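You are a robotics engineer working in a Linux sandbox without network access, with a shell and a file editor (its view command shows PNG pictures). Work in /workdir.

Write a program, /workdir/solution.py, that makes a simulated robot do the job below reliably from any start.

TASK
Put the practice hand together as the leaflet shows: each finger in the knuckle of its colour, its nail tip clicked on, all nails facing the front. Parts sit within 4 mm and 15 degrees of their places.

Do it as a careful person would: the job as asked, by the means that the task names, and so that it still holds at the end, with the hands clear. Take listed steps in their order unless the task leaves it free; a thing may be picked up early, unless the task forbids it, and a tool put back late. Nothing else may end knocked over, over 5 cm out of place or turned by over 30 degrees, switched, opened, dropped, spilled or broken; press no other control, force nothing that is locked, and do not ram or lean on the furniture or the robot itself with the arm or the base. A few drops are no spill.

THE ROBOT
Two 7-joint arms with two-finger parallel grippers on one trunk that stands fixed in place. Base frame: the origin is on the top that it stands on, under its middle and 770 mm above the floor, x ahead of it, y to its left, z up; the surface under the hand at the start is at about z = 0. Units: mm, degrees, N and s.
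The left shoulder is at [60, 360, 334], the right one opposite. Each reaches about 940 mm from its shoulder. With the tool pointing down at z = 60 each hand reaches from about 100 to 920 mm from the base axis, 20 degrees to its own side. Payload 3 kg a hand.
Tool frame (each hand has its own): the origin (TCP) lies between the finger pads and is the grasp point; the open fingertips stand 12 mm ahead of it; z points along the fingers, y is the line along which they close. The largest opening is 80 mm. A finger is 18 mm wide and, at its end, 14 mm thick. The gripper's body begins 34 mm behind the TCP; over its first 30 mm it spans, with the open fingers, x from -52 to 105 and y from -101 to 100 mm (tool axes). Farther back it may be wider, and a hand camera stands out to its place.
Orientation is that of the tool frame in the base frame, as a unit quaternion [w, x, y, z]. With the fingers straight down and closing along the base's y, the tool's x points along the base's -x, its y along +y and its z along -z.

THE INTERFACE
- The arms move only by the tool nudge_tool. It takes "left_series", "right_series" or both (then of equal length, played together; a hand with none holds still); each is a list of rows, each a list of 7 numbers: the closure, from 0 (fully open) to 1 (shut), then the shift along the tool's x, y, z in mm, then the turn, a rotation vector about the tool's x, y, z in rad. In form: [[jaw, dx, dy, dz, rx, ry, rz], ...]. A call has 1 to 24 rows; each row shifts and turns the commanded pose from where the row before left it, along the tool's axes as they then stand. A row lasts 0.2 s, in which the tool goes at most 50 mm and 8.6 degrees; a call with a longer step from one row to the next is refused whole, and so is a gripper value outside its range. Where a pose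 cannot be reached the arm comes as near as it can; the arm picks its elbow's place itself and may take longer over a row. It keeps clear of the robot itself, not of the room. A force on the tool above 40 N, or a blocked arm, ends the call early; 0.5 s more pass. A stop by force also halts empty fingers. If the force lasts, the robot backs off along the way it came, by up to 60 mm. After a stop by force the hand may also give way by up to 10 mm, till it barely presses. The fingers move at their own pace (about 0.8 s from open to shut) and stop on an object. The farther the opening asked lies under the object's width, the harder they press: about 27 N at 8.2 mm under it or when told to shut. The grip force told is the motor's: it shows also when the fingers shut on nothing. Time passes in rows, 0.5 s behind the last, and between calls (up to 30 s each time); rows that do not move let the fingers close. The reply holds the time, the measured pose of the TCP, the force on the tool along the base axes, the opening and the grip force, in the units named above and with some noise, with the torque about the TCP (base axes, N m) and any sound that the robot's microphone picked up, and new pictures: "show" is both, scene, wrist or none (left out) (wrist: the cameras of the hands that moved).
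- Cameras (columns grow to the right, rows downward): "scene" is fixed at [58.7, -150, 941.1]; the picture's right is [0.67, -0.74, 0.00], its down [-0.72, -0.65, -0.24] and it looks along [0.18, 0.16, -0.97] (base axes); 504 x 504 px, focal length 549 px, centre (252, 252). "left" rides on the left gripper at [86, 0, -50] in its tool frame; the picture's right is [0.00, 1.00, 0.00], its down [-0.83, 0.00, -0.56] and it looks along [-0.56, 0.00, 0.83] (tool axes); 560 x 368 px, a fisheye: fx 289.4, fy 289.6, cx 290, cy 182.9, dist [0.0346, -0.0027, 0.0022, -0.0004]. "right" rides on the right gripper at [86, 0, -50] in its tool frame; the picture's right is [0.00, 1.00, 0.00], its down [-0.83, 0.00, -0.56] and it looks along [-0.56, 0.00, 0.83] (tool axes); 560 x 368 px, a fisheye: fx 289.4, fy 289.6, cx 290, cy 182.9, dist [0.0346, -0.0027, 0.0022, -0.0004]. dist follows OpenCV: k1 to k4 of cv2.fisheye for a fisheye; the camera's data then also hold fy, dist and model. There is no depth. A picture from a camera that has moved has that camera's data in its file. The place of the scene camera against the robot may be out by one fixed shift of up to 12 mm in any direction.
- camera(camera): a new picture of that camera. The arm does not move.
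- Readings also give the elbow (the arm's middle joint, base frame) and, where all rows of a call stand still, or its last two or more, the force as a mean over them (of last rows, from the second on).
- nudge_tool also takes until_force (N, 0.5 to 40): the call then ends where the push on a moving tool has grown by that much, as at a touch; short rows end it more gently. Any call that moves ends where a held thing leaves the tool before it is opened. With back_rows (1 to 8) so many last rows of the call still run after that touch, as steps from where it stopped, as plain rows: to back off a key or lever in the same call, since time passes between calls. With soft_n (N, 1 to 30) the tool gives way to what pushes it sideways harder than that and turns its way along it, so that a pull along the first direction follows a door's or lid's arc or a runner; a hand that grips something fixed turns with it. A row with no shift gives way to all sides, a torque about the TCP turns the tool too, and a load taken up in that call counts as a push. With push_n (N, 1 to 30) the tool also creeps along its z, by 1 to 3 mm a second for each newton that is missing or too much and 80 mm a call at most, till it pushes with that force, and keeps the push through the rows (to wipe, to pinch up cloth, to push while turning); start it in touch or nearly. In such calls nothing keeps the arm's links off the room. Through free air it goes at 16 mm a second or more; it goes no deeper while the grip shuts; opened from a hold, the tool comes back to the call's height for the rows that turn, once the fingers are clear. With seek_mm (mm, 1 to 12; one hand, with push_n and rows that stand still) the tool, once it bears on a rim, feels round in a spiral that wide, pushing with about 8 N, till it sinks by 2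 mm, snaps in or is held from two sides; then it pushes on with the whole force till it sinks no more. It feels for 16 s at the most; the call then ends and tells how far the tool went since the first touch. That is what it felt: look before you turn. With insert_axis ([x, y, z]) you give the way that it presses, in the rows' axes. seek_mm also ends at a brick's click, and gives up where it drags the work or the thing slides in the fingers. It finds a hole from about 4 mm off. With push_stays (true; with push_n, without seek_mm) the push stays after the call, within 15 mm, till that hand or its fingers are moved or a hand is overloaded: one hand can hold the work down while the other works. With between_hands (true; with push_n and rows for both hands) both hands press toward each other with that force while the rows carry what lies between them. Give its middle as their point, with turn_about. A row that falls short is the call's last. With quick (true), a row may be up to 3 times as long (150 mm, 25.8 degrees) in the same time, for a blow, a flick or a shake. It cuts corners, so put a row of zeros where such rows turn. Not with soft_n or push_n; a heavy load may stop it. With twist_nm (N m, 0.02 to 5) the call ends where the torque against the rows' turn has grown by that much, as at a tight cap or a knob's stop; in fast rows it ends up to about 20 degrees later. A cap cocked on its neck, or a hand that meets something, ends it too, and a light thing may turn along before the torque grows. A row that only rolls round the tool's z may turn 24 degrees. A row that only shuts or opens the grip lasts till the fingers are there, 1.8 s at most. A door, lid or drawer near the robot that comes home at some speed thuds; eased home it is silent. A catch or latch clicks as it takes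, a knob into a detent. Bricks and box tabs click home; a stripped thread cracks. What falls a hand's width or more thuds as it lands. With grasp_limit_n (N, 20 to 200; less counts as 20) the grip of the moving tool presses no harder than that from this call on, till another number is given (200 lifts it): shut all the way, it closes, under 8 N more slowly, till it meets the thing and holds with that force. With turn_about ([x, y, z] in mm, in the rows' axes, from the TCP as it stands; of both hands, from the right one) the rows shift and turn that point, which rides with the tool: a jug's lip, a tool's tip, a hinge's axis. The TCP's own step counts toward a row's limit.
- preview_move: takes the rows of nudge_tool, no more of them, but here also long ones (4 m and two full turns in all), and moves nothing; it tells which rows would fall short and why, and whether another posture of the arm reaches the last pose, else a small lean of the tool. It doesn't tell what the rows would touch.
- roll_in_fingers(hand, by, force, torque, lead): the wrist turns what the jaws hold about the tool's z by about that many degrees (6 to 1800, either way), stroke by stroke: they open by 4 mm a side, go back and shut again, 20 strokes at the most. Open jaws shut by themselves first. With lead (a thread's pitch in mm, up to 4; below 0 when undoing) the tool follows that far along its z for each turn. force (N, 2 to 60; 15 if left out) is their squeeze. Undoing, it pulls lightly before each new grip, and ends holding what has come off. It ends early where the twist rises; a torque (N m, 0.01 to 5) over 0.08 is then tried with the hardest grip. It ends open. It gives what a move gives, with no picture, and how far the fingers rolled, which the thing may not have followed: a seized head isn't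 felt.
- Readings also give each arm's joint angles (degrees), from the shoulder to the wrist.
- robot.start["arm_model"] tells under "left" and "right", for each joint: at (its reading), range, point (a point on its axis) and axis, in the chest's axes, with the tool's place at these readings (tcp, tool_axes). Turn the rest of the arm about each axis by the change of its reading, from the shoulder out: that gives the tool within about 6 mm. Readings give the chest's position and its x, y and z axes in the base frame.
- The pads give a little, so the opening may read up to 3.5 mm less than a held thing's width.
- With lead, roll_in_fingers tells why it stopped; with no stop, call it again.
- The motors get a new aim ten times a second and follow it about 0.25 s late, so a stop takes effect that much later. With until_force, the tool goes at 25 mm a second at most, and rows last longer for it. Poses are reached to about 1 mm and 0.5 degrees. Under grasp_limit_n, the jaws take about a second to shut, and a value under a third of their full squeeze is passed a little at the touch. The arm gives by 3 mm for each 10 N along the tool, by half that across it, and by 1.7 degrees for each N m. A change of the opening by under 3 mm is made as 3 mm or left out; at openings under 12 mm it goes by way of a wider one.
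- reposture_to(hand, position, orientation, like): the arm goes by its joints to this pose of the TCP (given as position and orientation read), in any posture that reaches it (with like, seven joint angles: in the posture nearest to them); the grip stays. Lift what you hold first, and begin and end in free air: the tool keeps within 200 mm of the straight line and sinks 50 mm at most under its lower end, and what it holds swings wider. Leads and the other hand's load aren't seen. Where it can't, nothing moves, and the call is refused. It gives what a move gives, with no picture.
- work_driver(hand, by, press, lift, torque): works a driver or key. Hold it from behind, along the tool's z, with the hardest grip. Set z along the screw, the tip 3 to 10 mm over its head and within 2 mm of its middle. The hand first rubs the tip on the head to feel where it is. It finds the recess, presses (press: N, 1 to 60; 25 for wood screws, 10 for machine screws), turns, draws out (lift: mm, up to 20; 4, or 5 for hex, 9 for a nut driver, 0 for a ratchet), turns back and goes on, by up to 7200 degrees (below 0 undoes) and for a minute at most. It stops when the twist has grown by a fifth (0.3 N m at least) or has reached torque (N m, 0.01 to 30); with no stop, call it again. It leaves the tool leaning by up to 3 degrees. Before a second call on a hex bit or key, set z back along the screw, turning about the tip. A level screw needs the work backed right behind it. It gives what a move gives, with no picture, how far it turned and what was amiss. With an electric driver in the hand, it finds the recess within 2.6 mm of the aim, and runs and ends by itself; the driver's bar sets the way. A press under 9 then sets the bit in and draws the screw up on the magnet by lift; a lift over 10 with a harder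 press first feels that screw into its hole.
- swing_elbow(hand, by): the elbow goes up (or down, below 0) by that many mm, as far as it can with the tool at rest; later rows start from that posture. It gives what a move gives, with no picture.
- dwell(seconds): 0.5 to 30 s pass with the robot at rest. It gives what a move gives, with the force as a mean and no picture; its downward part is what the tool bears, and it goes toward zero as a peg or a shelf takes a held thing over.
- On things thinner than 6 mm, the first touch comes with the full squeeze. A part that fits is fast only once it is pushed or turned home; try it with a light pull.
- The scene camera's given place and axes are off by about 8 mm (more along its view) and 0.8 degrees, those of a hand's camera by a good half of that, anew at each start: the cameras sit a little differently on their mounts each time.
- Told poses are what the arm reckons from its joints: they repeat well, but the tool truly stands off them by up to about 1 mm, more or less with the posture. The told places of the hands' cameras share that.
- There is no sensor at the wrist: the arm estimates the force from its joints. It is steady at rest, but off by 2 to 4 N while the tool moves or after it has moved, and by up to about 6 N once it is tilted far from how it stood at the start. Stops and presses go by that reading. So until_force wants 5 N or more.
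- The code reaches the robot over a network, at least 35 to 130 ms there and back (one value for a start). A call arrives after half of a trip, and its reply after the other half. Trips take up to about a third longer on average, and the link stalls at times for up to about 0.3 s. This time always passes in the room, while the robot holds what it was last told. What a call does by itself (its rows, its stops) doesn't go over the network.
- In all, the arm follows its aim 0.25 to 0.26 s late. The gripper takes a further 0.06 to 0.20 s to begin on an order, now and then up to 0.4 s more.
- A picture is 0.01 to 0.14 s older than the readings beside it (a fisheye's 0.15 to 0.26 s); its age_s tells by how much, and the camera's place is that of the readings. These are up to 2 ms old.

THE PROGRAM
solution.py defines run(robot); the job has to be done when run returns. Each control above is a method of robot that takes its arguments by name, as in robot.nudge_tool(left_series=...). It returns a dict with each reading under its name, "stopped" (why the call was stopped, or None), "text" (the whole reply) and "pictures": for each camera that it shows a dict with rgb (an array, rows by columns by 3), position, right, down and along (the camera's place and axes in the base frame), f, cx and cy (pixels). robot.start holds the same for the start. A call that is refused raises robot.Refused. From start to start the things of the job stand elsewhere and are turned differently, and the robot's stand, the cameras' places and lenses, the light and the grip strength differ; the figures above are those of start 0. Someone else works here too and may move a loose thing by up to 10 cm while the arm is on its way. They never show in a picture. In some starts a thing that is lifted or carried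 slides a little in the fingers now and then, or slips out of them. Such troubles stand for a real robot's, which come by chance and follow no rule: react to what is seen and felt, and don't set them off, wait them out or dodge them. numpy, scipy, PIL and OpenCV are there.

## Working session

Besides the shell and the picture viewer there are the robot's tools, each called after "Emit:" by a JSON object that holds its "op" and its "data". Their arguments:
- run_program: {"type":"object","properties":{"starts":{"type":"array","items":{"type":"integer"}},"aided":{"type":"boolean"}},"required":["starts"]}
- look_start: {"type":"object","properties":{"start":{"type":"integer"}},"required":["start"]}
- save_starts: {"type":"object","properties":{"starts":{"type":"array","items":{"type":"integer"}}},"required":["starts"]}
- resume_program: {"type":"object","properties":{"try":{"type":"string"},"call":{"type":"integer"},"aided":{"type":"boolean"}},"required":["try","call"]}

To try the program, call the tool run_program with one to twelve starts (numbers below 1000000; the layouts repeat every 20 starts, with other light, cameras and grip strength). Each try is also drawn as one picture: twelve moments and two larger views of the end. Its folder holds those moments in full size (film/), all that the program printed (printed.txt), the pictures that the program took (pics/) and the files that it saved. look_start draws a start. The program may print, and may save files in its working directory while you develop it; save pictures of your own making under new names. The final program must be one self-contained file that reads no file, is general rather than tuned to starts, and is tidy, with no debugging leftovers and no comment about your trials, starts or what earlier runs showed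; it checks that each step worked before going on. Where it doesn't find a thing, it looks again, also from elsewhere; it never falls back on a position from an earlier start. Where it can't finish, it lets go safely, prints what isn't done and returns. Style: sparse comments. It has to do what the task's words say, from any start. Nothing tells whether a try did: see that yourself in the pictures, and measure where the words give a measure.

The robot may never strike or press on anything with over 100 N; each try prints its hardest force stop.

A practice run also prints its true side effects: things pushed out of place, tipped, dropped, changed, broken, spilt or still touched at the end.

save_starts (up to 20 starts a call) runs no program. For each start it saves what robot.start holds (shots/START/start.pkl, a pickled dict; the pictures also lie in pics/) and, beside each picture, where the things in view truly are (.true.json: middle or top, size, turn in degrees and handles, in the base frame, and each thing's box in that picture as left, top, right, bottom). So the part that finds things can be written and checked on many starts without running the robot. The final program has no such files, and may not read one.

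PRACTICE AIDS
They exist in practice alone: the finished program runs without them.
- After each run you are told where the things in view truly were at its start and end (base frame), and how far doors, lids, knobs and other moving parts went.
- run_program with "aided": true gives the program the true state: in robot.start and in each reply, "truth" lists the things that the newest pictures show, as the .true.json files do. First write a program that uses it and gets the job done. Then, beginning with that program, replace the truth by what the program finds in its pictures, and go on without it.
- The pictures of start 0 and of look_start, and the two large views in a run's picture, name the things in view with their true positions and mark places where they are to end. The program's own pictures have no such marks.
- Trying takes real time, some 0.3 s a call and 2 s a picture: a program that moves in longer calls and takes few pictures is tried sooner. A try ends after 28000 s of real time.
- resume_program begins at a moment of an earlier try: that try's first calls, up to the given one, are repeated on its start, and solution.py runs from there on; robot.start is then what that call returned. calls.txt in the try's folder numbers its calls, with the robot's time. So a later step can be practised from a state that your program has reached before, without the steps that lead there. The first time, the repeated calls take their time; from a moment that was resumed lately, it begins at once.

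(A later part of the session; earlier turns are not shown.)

```bash
cd /workdir; cat src/c_zsearch.py src/d_arm.py src/e_room.py
```

```text
# Searching the pictures for things, by the colours that their shapes would show.

Match = namedtuple("Match", "score shares thing")
REWARD = np.array([2, 2, 3, 2, 3, 3, 3, 3, 3, 2], np.float32)
WORK_AREA = np.stack(np.meshgrid(np.arange(90, 560, 3.0), np.arange(-480, 481, 3.0)), -1)


class Sight:
    """A view, less what known things hide in it."""

    def __init__(self, view, things):
        self.view, self.eye = view, view.eye
        grid = np.stack(np.meshgrid(*(np.arange(1.5, n, 4) for n in view.camera.size)), -1)
        pieces = [(piece, t.pose) for t in (*things, *view.carried) for piece in t.shape.pieces]
        self.depth = view.cast(pieces, grid.reshape(-1, 2))[2].reshape(grid.shape[:2]).astype(np.float32) + 2
        self.depth[[0, -1]] = self.depth[:, [0, -1]] = 0

    def read(self, x, y, z):
        """The colour cells at points in the camera's frame, and whether the points are in sight."""
        u, v = (np.clip(w + 0.5, 0, n - 1).astype(np.int32)
                for w, n in zip(self.view.camera.pixels(x, y, z), self.view.camera.size))
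        return self.view.cells[v, u], x * x + y * y + z * z < self.depth[v // 4, u // 4] ** 2


def agreement(shape, R, p, sights, count=2000):
    """For many poses: a score, and for each label the share of its area that shows that colour."""
    stride = 1 + len(shape.points) // count
    points, labels = shape.points[::stride].T.astype(np.float32), shape.labels[::stride]
    hits, areas = np.zeros((2, len(p), len(labels)), np.float32)
    for sight in sights:
        eye = np.einsum("nji,nj->ni", R, sight.eye.p - p) - shape.centre
        turned = (sight.eye.R.T @ R).astype(np.float32).transpose(1, 0, 2)
        cells, seen = sight.read(*(turned @ points + sight.eye.inv(p).T.astype(np.float32)[..., None]))
        nearness = (300 / np.linalg.norm(eye, axis=1, keepdims=True).clip(shape.radius * 3)) ** 2
        area = shape.shown[(eye @ SIDES.T).argmax(1), ::stride] * seen * nearness.astype(np.float32)
        hits, areas = hits + area * chances()[labels, cells], areas + area
    hits, areas = (stride * a @ np.eye(OTHER + 1, dtype=np.float32)[labels] for a in (hits, areas))
    score = hits @ REWARD - areas.sum(1)
    coloured = (hits[:, RED:OTHER].sum(1) + 1) / (areas[:, RED:OTHER].sum(1) + 1)
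    return score - 0.7 * areas.sum(1) * np.maximum(0, 1 - coloured / 0.25), hits / (areas + 20)


def stacked(poses):
    return np.array([pose.R for pose in poses]), np.array([pose.p for pose in poses])


def polished(thing, R, p, sights, jitter):
    """Improves each pose by trying small changes: shifts, turns about the vertical and about its own z."""
    shape, random, tries = thing.shape, np.random.default_rng(0), 24
    for scale in np.geomspace(1, 0.15, 10):
        change = random.normal(size=(len(p), tries, 5)) * jitter * scale
        change[:, 0] = 0
        change = change.reshape(-1, 5)
        centres = np.repeat(p + R @ shape.centre, tries, 0) + change[:, :3]
        R = turns(Z, np.radians(change[:, 3])) @ np.repeat(R, tries, 0) @ turns(Z, np.radians(change[:, 4]))
        p = centres - R @ shape.centre
        best = agreement(shape, R, p, sights, 400)[0].reshape(-1, tries).argmax(1) + np.arange(0, len(p), tries)
        R, p = R[best], p[best]
    return [Match(score, shares, thing.at(Pose(*pose)))
            for score, shares, *pose in zip(*agreement(shape, R, p, sights), p, R)]


def search(thing, groups, sights, jitter, keep):
    """Polishes the best pose from each of the most promising groups of poses; best first."""
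    found = []
    for R, p in groups:
        score = agreement(thing.shape, R, p, sights, 120)[0]
        found.append((score.max(), R[score.argmax()], p[score.argmax()]))
    found = sorted(found, key=lambda f: -f[0])[:keep]
    if not found:
        return []
    matches = polished(thing, np.array([f[1] for f in found]), np.array([f[2] for f in found]), sights, jitter)
    return sorted(matches, key=lambda m: -m.score)


def spots(sights, labels, height, size):
    """Places at a height where a patch of that size has these labels in all pictures; most distinct first."""
    points = np.c_[WORK_AREA.reshape(-1, 2), np.full(WORK_AREA.size // 2, height)]
    chance = chances()[labels].sum(0)
    total, count = np.zeros((2, len(points)))
    for sight in sights:
        cells, seen = sight.read(*sight.eye.inv(points).T.astype(np.float32))
        total, count = total + seen * chance[cells], count + seen
    mean = (total / (count + 0.3)).reshape(WORK_AREA.shape[:2])
    mean = cv2.GaussianBlur(mean, (0, 0), size / 12) - 0.5 * cv2.GaussianBlur(mean, (0, 0), size / 2.5)
    peaks = (mean == cv2.dilate(mean, np.ones((size // 3 | 1,) * 2))) & (mean > 0.25)
    return points[peaks.ravel()][np.argsort(-mean[peaks])]


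def around(radius):
    return [shift()] + [turn(Z, a) @ shift(radius) @ turn(Z, -a) for a in range(0, 360, 60)]


def stances(part, in_block):
    """The ways a part may stand, and lie, at the origin."""
    foot = 0 if part.is_tip or in_block else ROOT_PEG
    yaws, rolls = (range(0, 360, 30), (0, 60, 90, 120, 180, 240, 270, 300)) if part.is_tip else ([0], [0])
    standing = [spot @ shift(z=foot) @ turn(Z, yaw) for spot in around(3.5) for yaw in yaws]
    lying = [shift(z=part.radius + 0.3) @ turn(Z, heading) @ turn(Y, 90) @ turn(Z, roll) @ shift(z=-f * part.length)
             for heading in range(0, 360, 20) for roll in rolls for f in (0.3, 0.5, 0.7)]
    return stacked(standing), stacked(lying)


def assign(matches):
    """The poses of the best matches by name, at most one for a place."""
    def within(a, b):
        return a.shape.gap(a.pose.inv([b.centre]))[0] < 2

    taken = {}
    for _, _, thing in sorted(matches, key=lambda m: -m.score):
        if thing.name not in taken and not any(within(thing, t) or within(t, thing) for t in taken.values()):
            taken[thing.name] = thing
    return {name: thing.pose for name, thing in taken.items()}


def find_bases(things, views):
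    sights = [Sight(view, []) for view in views]
    R, p = stacked([spot @ turn(Z, yaw) for spot in around(14) for yaw in range(0, 360, 12)])
    groups = [(R, p + spot * (1, 1, 0)) for spot in spots(sights, [DARK, SKIN], 15, 100)[:7]]
    matches = [match for thing in things for match in search(thing, groups, sights, (6, 6, 0, 6, 0), 4)]
    return assign([match for match in matches if match.shares[DARK] > 0.55])


def find_leaflet(leaflet, views, others):
    """Tells the leaflet by the lower part of its print and the table before it."""
    sheet = [(x, y, z) for x in (-210, 210) for y, z in ((0, 0), (60, 119), (9, 0))]
    foot = Thing(leaflet.name, Shape([Piece(OTHER, sheet, leaflet.shape.pieces[0].marks),
                                      Piece(WOOD, box((-210, 210), (-40, 0), (0, 0.5)))], 15))
    groups = [stacked([shift(x, y) @ turn(Z, yaw) for x in range(340, 700, 15) for y in range(-320, 321, 25)])
              for yaw in range(-130, -49, 8)]
    matches = search(foot, groups, [Sight(view, others) for view in views], (12, 30, 0, 6, 0), 4)
    return assign([match for match in matches if min(match.shares[[DARK, OTHER]]) > 0.4])


def find_parts(parts, views, others, bases):
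    """Looks for loose parts on the table and on the bases."""
    def beyond(base, points):
        return base.shape.pieces[0].gap(base.pose.inv(points * (1, 1, 0) + 6 * Z))

    sights = [Sight(view, others) for view in views]
    places = []
    for base, height in [(None, 9), (None, 27)] + [(base, 9) for base in bases]:
        top = base.shape.pieces[0].corners[:, 2].max() if base else 0
        found = spots(sights, [SKIN, RED, YELLOW, GREEN, BLUE, PURPLE], top + height, 16)
        there = beyond(base, found) < 6 if base else np.min([beyond(b, found) for b in bases], axis=0) > -4
        places += [(np.r_[spot[:2], top], int(top > HAND_BASE)) for spot in found[there][:20]]
    matches = []
    for part in parts:
        ways = [stances(part, False), stances(part, True)]
        groups = [(R, p + spot) for spot, in_block in places for R, p in ways[in_block]]
        matches += [match for match in search(part, groups, sights, (2.5, 2.5, 0.7, 10, 15), 7)
                    if match.shares[SKIN] > 0.5 and match.shares[part.digit.colour] > 0.08
                    and all(base.shape.gap(base.pose.inv([match.thing.centre]))[0] > 3 for base in bases)]
    return assign(matches)

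# Arms: kinematics and moves.

DOWN = turn(Y, 180)
JOINT_MARGIN = np.radians([8, 6, 8, 5, 10, 8, 10])
LINK_RADII = np.array([74, 70, 66, 66, 66, 66, 66, 64, 64, 64, 64, 62, 55, 50, 56, 58, 55, 55, 62.0])
TRUNK_LINKS = 6


class Trouble(Exception):
    """A step did not go as planned."""


class Chain:
    """The joints of one arm. Postures come in rows, many at a time."""

    def __init__(self, start, side):
        model = start["arm_model"][side]
        chest = Pose(start["chest position"], np.array(start["chest axes"]).T)
        self.zero, self.limits = np.radians(model["at"]), np.radians(model["range"])
        self.points, self.axes = chest(model["point"]), unit(model["axis"]) @ chest.R.T
        self.tool = chest @ Pose(model["tcp"], Rotation.from_matrix(np.array(model["tool_axes"]).T).as_matrix())
        self.shoulder = self.points[1]

    def forward(self, q):
        R, t = np.tile(np.eye(3), (len(q), 1, 1)), np.zeros((len(q), 3))
        points, axes = [], []
        for i in range(7):
            points.append(R @ self.points[i] + t)
            axes.append(R @ self.axes[i])
            R = R @ turns(self.axes[i], q[:, i] - self.zero[i])
            t = points[-1] - R @ self.points[i]
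        return R @ self.tool.p + t, R @ self.tool.R, np.stack(points, 1), np.stack(axes, 1)

    def pose(self, q):
        p, R, _, _ = self.forward(q[None])
        return Pose(p[0], R[0])

    def converge(self, pose, q, rounds, elbow=None):
        """Damped least squares from the postures q; tells which of them arrive."""
        q = q.copy()
        for _ in range(rounds):
            p, R, points, axes = self.forward(q)
            error = np.c_[(pose.p - p) / 300, Rotation.from_matrix(pose.R @ R.transpose(0, 2, 1)).as_rotvec()]
            J = np.concatenate([np.cross(axes, p[:, None] - points) / 300, axes], axis=2)
            arrived = np.linalg.norm(error, axis=1) < 2e-3
            if elbow is not None:
                pull = np.cross(axes, points[:, 3:4] - points) * (np.arange(7) < 3)[:, None]
                J, error = np.concatenate([J, pull / 2000], axis=2), np.c_[error, (elbow - points[:, 3]) / 2000]
            elif arrived.all():
                break
            step = np.linalg.solve(J @ J.transpose(0, 2, 1) + 2e-4 * np.eye(7), J @ error[..., None])[..., 0]
            q += step / np.maximum(1, np.abs(step).max(1, keepdims=True) / 0.4)
            q[:, :6] = np.clip(q[:, :6], self.limits[:6, 0], self.limits[:6, 1])
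        return q, arrived

    def slack(self, q):
        return (np.minimum(q - self.limits[:, 0], self.limits[:, 1] - q) - JOINT_MARGIN).min(-1)

    def postures(self, pose):
        """Postures that reach the pose, each with a measure of its awkwardness, best first."""
        reach = pose((0, 0, -207)) - self.shoulder
        side = unit(np.cross(Z, reach))
        up = unit(np.cross(reach, side))
        swing, twist = np.radians(list(itertools.product((0, -20, 20, -40, 40, -60, 60), (0, -100, 100)))).T
        elbow = self.shoulder + 0.4 * reach + 300 * (np.outer(np.cos(swing), up) + np.outer(np.sin(swing), side))
        q = np.tile([np.arctan2(reach[1], reach[0]) * self.axes[0, 2], -0.3, 0, 2.1, 0, 1.1, 0], (len(swing), 1))
        q[:, 4] = twist
        q, arrived = self.converge(pose, self.converge(pose, q, 22, elbow)[0], 8)
        middle = self.limits[6].mean()
        q[:, 6] = (q[:, 6] - middle + np.pi) % (2 * np.pi) - np.pi + middle
        cost = np.abs(swing) + 0.3 * np.abs(q[:, 2]) + 0.3 * np.abs(q[:, 4]) + 4 * np.maximum(0, 0.2 - self.slack(q))
        found = []
        for i in np.argsort(cost):
            if arrived[i] and self.slack(q[i]) > 0 and all(np.abs(q[i] - other).max() > 0.1 for _, other in found):
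                found.append((cost[i], q[i]))
        return found

    def follow(self, q, poses):
        """The postures that straight moves through the poses lead to, or None."""
        path, least = [], min(0, self.slack(q)) - 0.02
        for pose in poses:
            q, arrived = self.converge(pose, q.reshape(1, 7), 8)
            if not arrived[0] or self.slack(q[0]) < least:
                return None
            path.append(q[0])
        return path

    def spheres(self, q):
        """The middles of spheres, with LINK_RADII, that cover the links."""
        p, R, points, axes = (a[0] for a in self.forward(q[None]))
        shoulder, upper, elbow, wrist = points[1:5]
        along = axes[4] * np.sign(axes[4] @ (wrist - elbow))
        inward = axes[5] * -np.sign(shoulder[1])
        return np.array(
            [shoulder - h * Z for h in (305, 260, 190, 110)]
            + [shoulder + s * axes[1] for s in (-58, 58)]
            + [shoulder + f * (upper - shoulder) for f in (0.4, 0.75)]
            + [elbow + s * axes[3] for s in (-55, 55)]
            + [wrist - d * along + s * inward for d, s in ((370, 0), (270, 0), (180, 45), (90, 75), (0, 75), (0, 0))]
            + [p - d * R[:, 2] for d in (240, 190, 140)])


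def between(a, b, step=25.0, degrees=8.0):
    """Poses along the straight move from a to b, ending with b."""
    d = a.step_to(b)
    n = int(np.ceil(max(1e-6, norm(d[:3]) / step, np.degrees(norm(d[3:])) / degrees)))
    return [a.nudged(d * k / n) for k in range(1, n + 1)]


class Arm:
    def __init__(self, robot, side):
        self.robot, self.side = robot, side
        self.chain = Chain(robot.start, side)
        self.read(robot.start)
        self.aim, self.jaw = self.pose, 1 - self.opening / 80
        self.camera = Camera(robot.start["pictures"][side], self.pose)
        self.load = self.hold = self.first_hold = None

    def read(self, reply):
        w, x, y, z = reply[self.side + "_orientation"]
        self.pose = Pose(reply[self.side + "_position"], Rotation.from_quat([x, y, z, w]).as_matrix())
        self.q = np.radians(reply[self.side + "_joint angles"])
        self.opening = reply[self.side + "_opening"]
        self.force = np.array(reply[self.side + "_force"])
        self.stopped, self.text = reply["stopped"], reply["text"]

    @property
    def overhang(self):
        return self.hold(self.load.shape.corners)[:, 2].max() if self.load else 0

    def gripper(self, pose=None, opening=None):
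        return Thing("gripper", gripper_shape(round(self.opening if opening is None else opening)), pose or self.pose)

    def tools(self, pose):
        """The gripper and its load, at a pose."""
        return [self.gripper(pose)] + ([self.load.at(pose @ self.hold)] if self.load else [])

    def play(self, rows, **options):
        rows = [[float(np.clip(self.jaw, 0, 1)), *map(float, row)] for row in rows]
        self.read(self.robot.nudge_tool(**{self.side + "_series": rows}, **options))

    def line(self, goal, step=45.0, settle=1, **options):
        """Moves straight to the goal; tells whether it got there without a stop."""
        poses = [self.aim] + between(self.aim, goal, step) + [goal] * settle
        for i in range(0, len(poses) - 1, 24):
            leg = poses[i:i + 25]
            self.play([a.step_to(b) for a, b in zip(leg, leg[1:])], **options)
            if "lies on the row's line" in self.text:
                way = unit(goal.p - leg[0].p)
                self.aim = Pose(leg[0].p + way * (way @ (self.pose.p - leg[0].p)), goal.R)
                return False
            if self.stopped or "out of reach" in self.text:
                self.aim = self.pose
                return False
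            self.aim = leg[-1]
        return True

    def go(self, goal, step=45.0, **options):
        if not self.line(goal, step, **options):
            raise Trouble(f"the {self.side} arm was stopped: {self.stopped or 'out of reach'}")

    def corrected(self, goal):
        """The aim that brings the tool to the goal, if it lags behind its aim as it does now."""
        return goal @ self.pose.inv @ self.aim

    def swing(self, q, goal):
        x, y, z, w = Rotation.from_matrix(goal.R).as_quat().tolist()
        try:
            self.read(self.robot.reposture_to(hand=self.side, position=goal.p.tolist(), orientation=[w, x, y, z],
                                              like=np.degrees(q).tolist()))
        except self.robot.Refused as refusal:
            raise Trouble(f"the {self.side} arm cannot swing there: {refusal}")
        self.aim = self.pose if self.stopped else goal
        if self.stopped:
            raise Trouble(f"the {self.side} arm was stopped: {self.stopped}")

    def jaws(self, opening):
        self.jaw = 1 - opening / 80
        self.play(np.zeros((2, 6)))

    def look(self):
        self.play(np.zeros((1, 6)))
        return View(self.robot.camera(camera=self.side)["pictures"][self.side], self)



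# The room: what stands where, and safe ways through it.

Route = namedtuple("Route", "cost arm q poses last_q")
REST = np.radians([30, -28, -50, 106, 0, 85, -30])
LINK_ROOM, TOOL_ROOM = 25, 10


def backed(pose, distance):
    return pose @ shift(z=-distance)


class Room:
    def __init__(self, robot):
        self.arms = [Arm(robot, "left"), Arm(robot, "right")]
        self.hand = Thing("practice hand", hand_shape())
        self.block = Thing("finger block", plate_shape(20))
        self.board = Thing("nail tip board", plate_shape(12))
        self.leaflet = Thing("leaflet", leaflet_shape())
        self.bases = [self.hand, self.block, self.board]
        self.fingers = [Part(digit, False) for digit in DIGITS]
        self.tips = [Part(digit, True) for digit in DIGITS]
        self.parts = self.fingers + self.tips
        self.unseen = {thing: Thing(thing.name, Shape([Piece(OTHER, box(x, y, (0, 265)))], 40), Pose())
                       for thing, x, y in ((self.hand, (190, 420), (-170, 170)),
                                           (self.leaflet, (420, 800), (-420, 420)))}
        self.posts = np.array([(5, 0, 50, 70), (40, 0, 120, 35)] + [(12 - 0.18 * z, 0, z, 25) for z in range(130, 900, 30)])

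    def other(self, arm):
        return self.arms[arm is self.arms[0]]

    def things(self, *but):
        """All that is known to stand in the room."""
        but += tuple(arm.load for arm in self.arms)
        return [t for t in (*self.bases, self.leaflet, *self.parts) if t.pose is not None and t not in but]

    def obstacles(self, *but):
        """The known things, and the spaces where tall things that are not found yet may stand."""
        return self.things(*but) + [space for t, space in self.unseen.items() if t.pose is None and t not in but]

    def room_gap(self, tools, things, limit=40.0):
        """The free distance from grippers and parts to the table and the things."""
        for tool in tools:
            limit = min(limit, tool.pose(tool.shape.corners)[:, 2].min())
            for thing in things:
                limit = thing.gap(tool, limit) if limit > 0 else limit
        return limit

    def arm_gap(self, arm, q, other_q):
        """How much more room than it needs an arm in a posture has to the robot itself and the large things."""
        other = self.other(arm)
        mine, theirs = arm.chain.spheres(q), other.chain.spheres(other_q)
        moving, radii = mine[TRUNK_LINKS:], LINK_RADII[TRUNK_LINKS:]
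        balls = np.vstack([np.c_[theirs, LINK_RADII], self.posts])
        gaps = [(np.linalg.norm(moving[:, None] - balls[:, :3], axis=2) - radii[:, None] - balls[:, 3]).min()
                - LINK_ROOM + TOOL_ROOM, (moving[:, 2] - radii).min()]
        balls = np.vstack([balls, np.c_[mine, LINK_RADII][:TRUNK_LINKS + 2]])
        gripper = arm.gripper(arm.chain.pose(q), 40)
        local = gripper.pose.inv(balls[:, :3])
        gaps.append((gripper.shape.tree.query(local)[0] - balls[:, 3]).min())
        for thing in [other.gripper(other.chain.pose(other_q), 40)] + self.obstacles(self.block, self.board, *self.parts):
            gaps.append((thing.shape.gap(thing.pose.inv(moving)) - radii).min())
        return min(gaps) - TOOL_ROOM

    def route(self, arm, poses, other_q=REST):
        """The best posture from which the arm can pass through the poses, given the other arm's posture."""
        way = [p for a, b in zip(poses[::-1], poses[-2::-1]) for p in between(a, b, 50, 15)]
        best = None
        for cost, q in arm.chain.postures(poses[-1])[:8]:
            if best and best.cost < cost:
                break
            gap = self.arm_gap(arm, q, other_q)
            path = arm.chain.follow(q, way) if gap > 0 else None
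            if path is not None:
                gap = min([gap] + [self.arm_gap(arm, step, other_q) for step in path[::-2]])
                cost += max(0, 1 - gap / 25)
                if gap > 0 and (not best or cost < best.cost):
                    best = Route(cost, arm, ([q] + path)[-1], poses, q)
        return best

    def raised(self, pose, below, way=Z):
        """The pose moved one way till the gripper, and what hangs below it, clear all that stands on the table."""
        tops = [t.pose(t.shape.corners)[:, 2].max() for t in self.obstacles(self.leaflet)]
        lowest = min(pose(gripper_shape(40).corners)[:, 2].min(), pose((0, 0, below))[2])
        return Pose(pose.p + way / way[2] * max(0, max(tops) + 30 - lowest), pose.R)

    def is_clear(self, arm, postures, margin, goal_checked=True):
        """Tells whether a way has the margin, or at least what its start and a checked goal have."""
        def gaps(q):
            tools = arm.tools(arm.chain.pose(q))
            return np.array([self.arm_gap(arm, q, other.q), self.room_gap(tools, things, margin) - margin])

        other = self.other(arm)
        things = self.obstacles() + other.tools(other.pose)
        least = np.minimum(0, np.minimum(gaps(arm.q), gaps(postures[-1]) if goal_checked else 0)) - 1
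        return all((gaps(q) >= least).all() for q in postures)

    def travel(self, route):
        """Brings the arm to the first pose of a route, in the route's posture."""
        arm, goal = route.arm, route.poses[0]
        path = arm.chain.follow(arm.q, between(arm.aim, goal, 20, 5))
        if path and np.abs(path[-1] - route.q).max() < 0.15 and self.is_clear(arm, path, 20):
            return arm.go(goal)
        self.rise(arm)
        for q in self.joint_path(arm, route.q):
            arm.swing(q, goal if q is route.q else arm.chain.pose(q))

    def rise(self, arm):
        """Lifts the tool over all that stands on the table, as far as the arm has room."""
        for pose in between(arm.aim, self.raised(arm.aim, arm.overhang), 30)[::-1]:
            path = arm.chain.follow(arm.q, between(arm.aim, pose))
            if norm(pose.p - arm.aim.p) > 5 and path and self.is_clear(arm, path, 10, goal_checked=False):
                return arm.go(pose, settle=0)

    def joint_path(self, arm, goal):
        def steps(a, b, size):
            return np.linspace(a, b, 2 + int(np.abs((b - a) * (1, 1, 1, 1, 0.6, 0.6, 0.4)).max() / size))[1:]

        def higher(q, height):
            pose = arm.chain.pose(q)
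            return arm.chain.converge(Pose(pose.p + height * Z, pose.R), q[None], 12)[0][0]

        middle = (arm.q + goal) / 2
        detours = ([], [higher(middle, 70)], [higher(arm.q, 70), higher(goal, 70)],
                   [higher(arm.q, 150), higher(middle, 200), higher(goal, 150)], [higher(arm.q, 100), REST],
                   [higher(arm.q, 100), REST, higher(goal, 150)])
        for detour in detours:
            legs = list(zip([arm.q] + detour, detour + [goal]))
            if self.is_clear(arm, [q for a, b in legs for q in steps(a, b, 0.05)], 20):
                return [q for a, b in legs for q in steps(a, b, 0.7)][:-1] + [goal]
        raise Trouble(f"the {arm.side} arm finds no clear way")

    def park(self, arm):
        if np.abs(arm.q - REST).max() > 0.2:
            self.travel(Route(0, arm, REST, [arm.chain.pose(REST)], REST))

    def take_over(self, route):
        """Parks the other arm and travels."""
        self.park(self.other(route.arm))
        self.travel(route)
```

```bash
cd /workdir; cat src/f_plan.py src/g_survey.py
```

```text
# Planning: where to look from, how to take hold and where to hand over.

Grasp = namedtuple("Grasp", "cost pose opening")
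Pick = namedtuple("Pick", "cost route grasp")
Handover = namedtuple("Handover", "cost giving taking grasp")
HOVER, JAW_ROOM, STAGGER = 36.0, 12.0, 23.5


def axial_grasps(part, height):
    """Grasps that take a part from its top, closing about front to back."""
    outer = 0 if part.digit.x < 0 else 180
    return sorted((Grasp((skew / 40) ** 2 + 0.04 * abs(part.digit.fan) * (side != outer),
                         shift(z=height) @ turn(Z, side + skew) @ DOWN, 2 * part.radius + JAW_ROOM)
                   for side in (0, 180) for skew in (0, 18, -18, 36, -36)), key=lambda grasp: grasp.cost)


def from_above(part, height, opening, skew, lean, roll):
    """A tool pose on a lying part; unskewed, it closes across the part with the camera toward its foot."""
    down = unit(-part.pose.R[2] * (1, 1, 0))
    pose = Pose(R=np.c_[-Z, np.cross(down, -Z), down]) @ turn(Z, skew) @ turn(Y, lean) @ turn(X, roll)
    fingertips = pose(box((-9.5, 9.5), (-opening / 2 - 14.5, opening / 2 + 14.5), (11.5,)))
    lift = ((fingertips @ down).max() - part.radius + 1.5) / (pose.R[:, 2] @ down)
    return shift(z=height) @ backed(pose, max(0, lift)) if lift < 9 else None


def cross_grasps(part):
    """Grasps on a lying part that leave its top free for the other gripper."""
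    opening = 2 * part.radius + JAW_ROOM
    ways = [(0, -12, 0), (0, 0, 0.3), (0, -22, 0.3), (180, 12, 0.3), (180, 22, 0.5)]
    grasps = [Grasp(cost + abs(roll) / 15, from_above(part, part.top_hold - STAGGER - abs(lean) / 10, opening,
                                                      skew, lean, roll), opening)
              for skew, lean, cost in ways for roll in (0, 6, -6)]
    return [grasp for grasp in grasps if grasp.pose]


def moving_grasps(part):
    """Grasps on a lying part that only serve to move it: across, askew or by its ends."""
    low, high = (0, TIP_BODY) if part.is_tip else (-ROOT_PEG, part.length + TOP_PEG)
    ways = [(0, part.length / 2, 2 * part.radius + JAW_ROOM, 0)]
    if high - low < 62:
        ways.append((90, (low + high) / 2, high - low + JAW_ROOM, 0.5))
    if part.length > 30:
        ways += [(skew, part.length / 2, 2.5 * part.radius + 2 * JAW_ROOM, 1) for skew in (35, -35)]
    grasps = [Grasp(cost + abs(lean) / 30, from_above(part, height, opening, skew + flip, lean, 0), opening)
              for skew, height, opening, cost in ways for flip in (0, 180) for lean in (0, 12, -12, 24, -24, 34)]
    return [grasp for grasp in grasps if grasp.pose]


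def cheapest(options):
    return min(filter(None, options), key=lambda option: option[0], default=None)


class Planner(Room):
    def __init__(self, robot):
        super().__init__(robot)
        self.random = np.random.default_rng(0)
        self.daring = 0.0

    def whim(self):
        """A random cost, so that a plan that failed is not chosen again and again."""
        return self.daring * self.random.random()

    def hidden(self, eye, points, things):
        """The share of the points that things hide from an eye."""
        rays, distance = unit(points - eye), np.linalg.norm(points - eye, axis=1)
        hits = [piece.hit(t.pose.inv(eye), rays @ t.pose.R) for t in things for piece in t.shape.pieces]
        return np.mean(np.min(hits + [distance], axis=0) < distance - 2)

    def viewpoints(self, arms, target, distance, count):
        """Routes to look at a target from up to so many different sides."""
        options = []
        for arm, yaw in itertools.product(arms, range(0, 360, 30)):
            for pitch in (15, 0):
                axes = turn(Z, yaw) @ DOWN @ turn(Y, pitch)
                pose = Pose(target - axes(arm.camera.pose((0, 0, distance))), axes.R)
                if self.room_gap(arm.tools(pose), self.obstacles(), 25) >= 25:
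                    route = self.route(arm, [pose])
                    if route:
                        hidden = self.hidden(pose(arm.camera.pose.p), target + SIDES[::9] * 8, self.things(*self.parts))
                        options.append((route.cost + 2 * hidden + self.whim(), yaw, route))
                        break
        chosen = []
        for _, yaw, route in sorted(options, key=lambda option: option[0]):
            if len(chosen) < count and all(abs((yaw - other + 180) % 360 - 180) > 80 for other, _ in chosen):
                chosen.append((yaw, route))
        return sorted((route for _, route in chosen), key=lambda route: (route.arm.side, route.q[6]))

    def approach(self, arm, part, pose, grasp, hover):
        """A route down to a part at a pose, with the jaws opened round it."""
        def gap(poses):
            return self.room_gap([arm.gripper(p, grasp.opening) for p in poses], self.obstacles(part), 8)

        tool = pose @ grasp.pose
        low, below = backed(tool, hover), grasp.pose.inv(part.shape.corners)[:, 2].max()
        tightest = gap([tool, backed(tool, hover / 2), low])
        if tightest < 0.5 or not self.route(arm, [low, tool]):
            return None
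        entries = [self.raised(low, below), self.raised(low, below, -tool.R[:, 2]), Pose(low.p + 50 * Z, low.R),
                   backed(low, 40)]
        for cost, high in zip((0, 0, 0.6, 1), entries):
            route = gap(between(low, high)) > min(7, tightest) and self.route(arm, [high, low, tool])
            if route:
                return route._replace(cost=route.cost + cost + (8 - tightest) / 8 + self.whim())

    def picks(self, part, grasps):
        """All ways to pick up a part with these grasps, cheapest first."""
        routes = [(self.approach(arm, part, part.pose, grasp, HOVER), grasp) for grasp in grasps for arm in self.arms]
        return sorted((Pick(route.cost + grasp.cost, route, grasp) for route, grasp in routes if route),
                      key=lambda pick: pick.cost)

    def place_route(self, arm, part, grasp):
        seat = self.hand.pose @ part.seat
        route = self.approach(arm, part, seat, grasp, part.travel + 20)
        if route:
            mouth = seat(lathe([(1 + TOP_PEG * part.is_tip, 6)], 8))
            eye = (seat @ shift(z=part.travel + 5) @ grasp.pose)(arm.camera.pose.p)
            return route._replace(cost=route.cost + 3 * self.hidden(eye, mouth, self.things(part)))

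    def plan_standing(self, part):
        """The best pick after which the same arm can put a standing part in."""
        best = None
        for pick in self.picks(part, axial_grasps(part, part.deep_hold)):
            place = (not best or pick.cost < best.cost) and self.place_route(pick.route.arm, part, pick.grasp)
            if place:
                best = cheapest([best, pick._replace(cost=pick.cost + place.cost)])
        return best

    def plan_lying(self, part):
        """The best pick of a lying part after which the other arm can take it over."""
        return next((pick for pick in self.picks(part, cross_grasps(part))[:8]
                     if self.plan_handover(pick.route.arm, part, pick.grasp.pose.inv)), None)

    def plan_handover(self, giver, part, hold):
        """Where the other arm takes a part by its top out of the giver's grasp."""
        taker, holding = self.other(giver), giver.gripper(hold.inv, 2 * part.radius)
        grasps = []
        for grasp in axial_grasps(part, part.top_hold):
            gap = min(holding.gap(taker.gripper(backed(grasp.pose, d), grasp.opening), 3) for d in (0, 20))
            place = gap > 0.8 and self.place_route(taker, part, grasp)
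            if place:
                grasps.append(grasp._replace(cost=grasp.cost + place.cost + (3 - gap) / 3))
        grasps.sort(key=lambda grasp: grasp.cost)
        side, back = np.sign(giver.chain.shoulder[1]), -hold.inv.R[:, 2]
        giver_up = turn(Z, -90 - np.degrees(np.arctan2(back[1], back[0])))
        meetings = [(abs(tilt - 45) / 40 + abs(heading) / 50 + abs(spin) / 50 + abs(x - 400) / 200 + z / 300 - 0.9,
                     shift(x, 0, z) @ turn(Z, 90 * (1 + side) + heading) @ turn(X, -tilt) @ turn(Z, spin) @ giver_up)
                    for tilt in (45, 25, 65) for heading in (0, 35, -35) for spin in (0, 35, -35)
                    for x in (330, 400, 470) for z in (270, 330)]
        best = None
        for cost, place in sorted(meetings, key=lambda meeting: meeting[0]):
            if not grasps or best and best.cost < cost + grasps[0].cost + 1:
                break
            tool = place @ hold.inv
            if self.room_gap([giver.gripper(tool, 40), part.at(place)], self.obstacles(part), 25) < 25:
                continue
            giving = self.route(giver, [backed(tool, 50), tool])
            for grasp in grasps[:4] if giving else []:
                tool = place @ grasp.pose
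                if self.room_gap([taker.gripper(tool, 40)], self.obstacles(part), 25) >= 25:
                    taking = self.route(taker, [backed(tool, 90), backed(tool, HOVER), tool], giving.last_q)
                    if taking and self.arm_gap(giver, giving.q, taking.last_q) > 0:
                        total = cost + grasp.cost + giving.cost + taking.cost + self.whim()
                        best = cheapest([best, Handover(total, giving, taking, grasp)])
        return best

    def clearings(self, arm, part, pose, grasp):
        """Poses, level with the given one, in which an arm can set a part down in the open, with their routes."""
        grid = np.array([(x, y, 10) for x in range(260, 480, 30) for y in range(-330, 331, 30)], float)
        room = np.min([t.shape.tree.query(t.pose.inv(grid))[0] - 60 * (t in (self.hand, self.leaflet))
                       for t in self.things(part)], axis=0)
        middle = shift(*-pose(part.shape.centre)[:2], -pose(part.shape.corners)[:, 2].min())
        for spot in grid[np.argsort(-np.minimum(room, 70) + np.abs(grid[:, 1]) / 50)[:12]]:
            for heading in range(0, 360, 45):
                place = shift(*spot[:2]) @ turn(Z, heading) @ middle @ pose
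                route = self.approach(arm, part, shift(z=1) @ place, grasp, HOVER)
                if route:
                    yield place, route


# Finding out where everything is.

OVERVIEWS = [[(320, 0), (290, 230), (290, -230)], [(400, 130), (400, -130), (240, 0)], [(330, 330), (330, -330)]]
SWEEPS = [[(280, 0), (280, 230), (280, -230)], [(390, y) for y in range(-360, 361, 180)],
          [(190, y) for y in range(-360, 361, 180)]]
SLIDING = leeway((8, 8, 0.3), (0.1, 0.1, 5))
STEADY = leeway((1.5, 1.5, 1), (0.2, 0.2, 0.7), shift(z=110))
WOBBLING = leeway((0.4, 0.4, 0.25), (2, 2, 3), shift(z=-ROOT_PEG / 2))


def resting(part):
    if part.standing:
        return leeway((3, 3, 1), (0.7, 0.7, 15))
    up = unit(part.pose.R[2] * (1, 1, 0))
    return leeway((3, 1, 3), (1.5, 8, 20), Pose(part.length / 2 * Z, np.c_[np.cross(up, Z), up, Z]))


def is_there(thing, views, others):
    """Tells whether the views show a thing's colours where it should be."""
    shares = agreement(thing.shape, *stacked([thing.pose]), [Sight(view, others) for view in views])[1][0]
    dbg('shares', thing.name, shares[SKIN], shares[thing.digit.colour] if isinstance(thing, Part) else shares[DARK])
    return shares[SKIN] > 0.5 if isinstance(thing, Part) else shares[DARK] > 0.5


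class Surveyor(Planner):
    def tour(self, routes):
        views = []
        for route in sorted(routes, key=lambda route: route.arm.side):
            try:
                self.take_over(route)
                views.append(route.arm.look())
            except Trouble as trouble:
                print(trouble)
        return views

    def close_views(self, point, views):
        """The views that show a point from near by, nearest first."""
        def shows(view):
            pixel = view.project(point)
            return (np.abs(pixel - view.camera.size / 2) < view.camera.size / 2 - 35).all()

        near = [view for view in views if norm(view.eye.p - point) < 270 and shows(view)]
        return sorted(near, key=lambda view: norm(view.eye.p - point))

    def follow_hand(self):
        for part in self.parts:
            if part.seated:
                part.pose = self.hand.pose @ part.seat

    def survey(self):
        """Finds all things anew, and looks from more places as long as some are missing."""
        for thing in self.things():
            thing.pose = None
        views = []
        for spots_to_see in OVERVIEWS:
            views += self.tour([route for x, y in spots_to_see
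                                for route in self.viewpoints(self.arms, np.array([x, y, 0]), 410, 2)])
            if self.locate_bases(views):
                break
        else:
            raise Trouble("the hand, the block and the board are not all to be seen")
        routes = [route for plate, height in ((self.block, 45), (self.board, 25))
                  for route in self.viewpoints(self.arms, plate.pose((0, 0, height)), 200, 2)]
        routes += [route for arm in self.arms for route in self.viewpoints([arm], self.hand.pose((0, 0, 120)), 200, 2)]
        close = self.tour(routes)
        views += close
        free = {**dict.fromkeys(self.bases, SLIDING), **{arm.camera: leeway(4, 0.6) for arm in self.arms}}
        others = self.things(*self.bases)
        refine(free, views, others, (6, 4))
        met = refine({**free, **dict.fromkeys(views, leeway(0.3, 0.06))}, views, others, (3, 2, 2))
        dbg('calibrated', met, [arm.camera.told.step_to(arm.camera.pose) * (1, 1, 1, 57, 57, 57) for arm in self.arms])
        self.follow_hand()
        self.check_seats(close)
        self.locate_parts(views)
        dbg('survey', self, views)

    def locate_bases(self, views):
        poses = find_bases(self.bases, views)
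        dbg('bases', list(poses))
        if len(poses) < len(self.bases):
            return False
        hand, block, board = self.bases
        for base in self.bases:
            base.pose = poses[base.name]
        cameras = {arm.camera: leeway(4, 0.6) for arm in self.arms}
        refine_best([{}, {block: board.pose, board: block.pose}], {block: SLIDING, board: SLIDING, **cameras},
                    views, [], (12, 8, 4, 2))
        either_way = polished(hand, *stacked([hand.pose, hand.pose @ turn(Z, 180)]),
                              [Sight(view, []) for view in views], (4, 4, 0, 4, 0))
        refine_best([{hand: match.thing.pose} for match in either_way], {hand: SLIDING}, views, [], (6, 4, 2))
        met = refine({**dict.fromkeys(self.bases, SLIDING), **cameras}, views, [], (3, 2))
        dbg('bases met', met)
        self.follow_hand()
        self.leaflet.pose = find_leaflet(self.leaflet, views, self.things(self.leaflet)).get(self.leaflet.name)
        return True

    def check_seats(self, views):
        for part in self.parts:
            if part.seated and not is_there(part, views, self.things(part)):
                print(f"the {part.name} has left its place")
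                part.seated, part.pose = False, None

    def locate_parts(self, views):
        held = [arm.load for arm in self.arms]
        loose = [part for part in self.parts if not part.seated and part not in held]
        sweeps, visited = iter(SWEEPS), []
        while loose:
            poses = find_parts(loose, views, self.things(*loose), self.bases)
            for part in loose:
                part.pose = poses.get(part.name)
            targets = [part.centre for part in loose if part.pose and len(self.close_views(part.centre, views)) < 2
                       and all(norm(part.centre - other) > 30 for other in visited)]
            visited += targets
            routes = [route for target in targets for route in self.viewpoints(self.arms, target, 190, 2)]
            if not targets and len(poses) < len(loose):
                targets = next(sweeps, [])
                routes = [route for x, y in targets for route in self.viewpoints(self.arms, np.array([x, y, 0]), 260, 2)]
            dbg('parts', len(poses), len(loose), len(targets))
            if not targets:
                break
            views += self.tour(routes)
        for part in loose:
            if part.pose:
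                self.fit_part(part, resting(part), self.close_views(part.centre, views)[:3])

    def fit_part(self, part, spread, views):
        """Fits a part that is roughly known; tells the share of its edges that were met."""
        others = self.things(part)
        if part.is_tip:
            return refine({part: spread}, views, others, (6, 4, 3, 2))
        before = part.pose
        distinct = read_turn(part, spread, views, others)
        dbg('turn', part.name, distinct, (before.inv @ part.pose).angle)
        return refine({part: leeway((1, 1, 0.5), (0.5, 0.5, 8))}, views, others, (2, 1.5))
```

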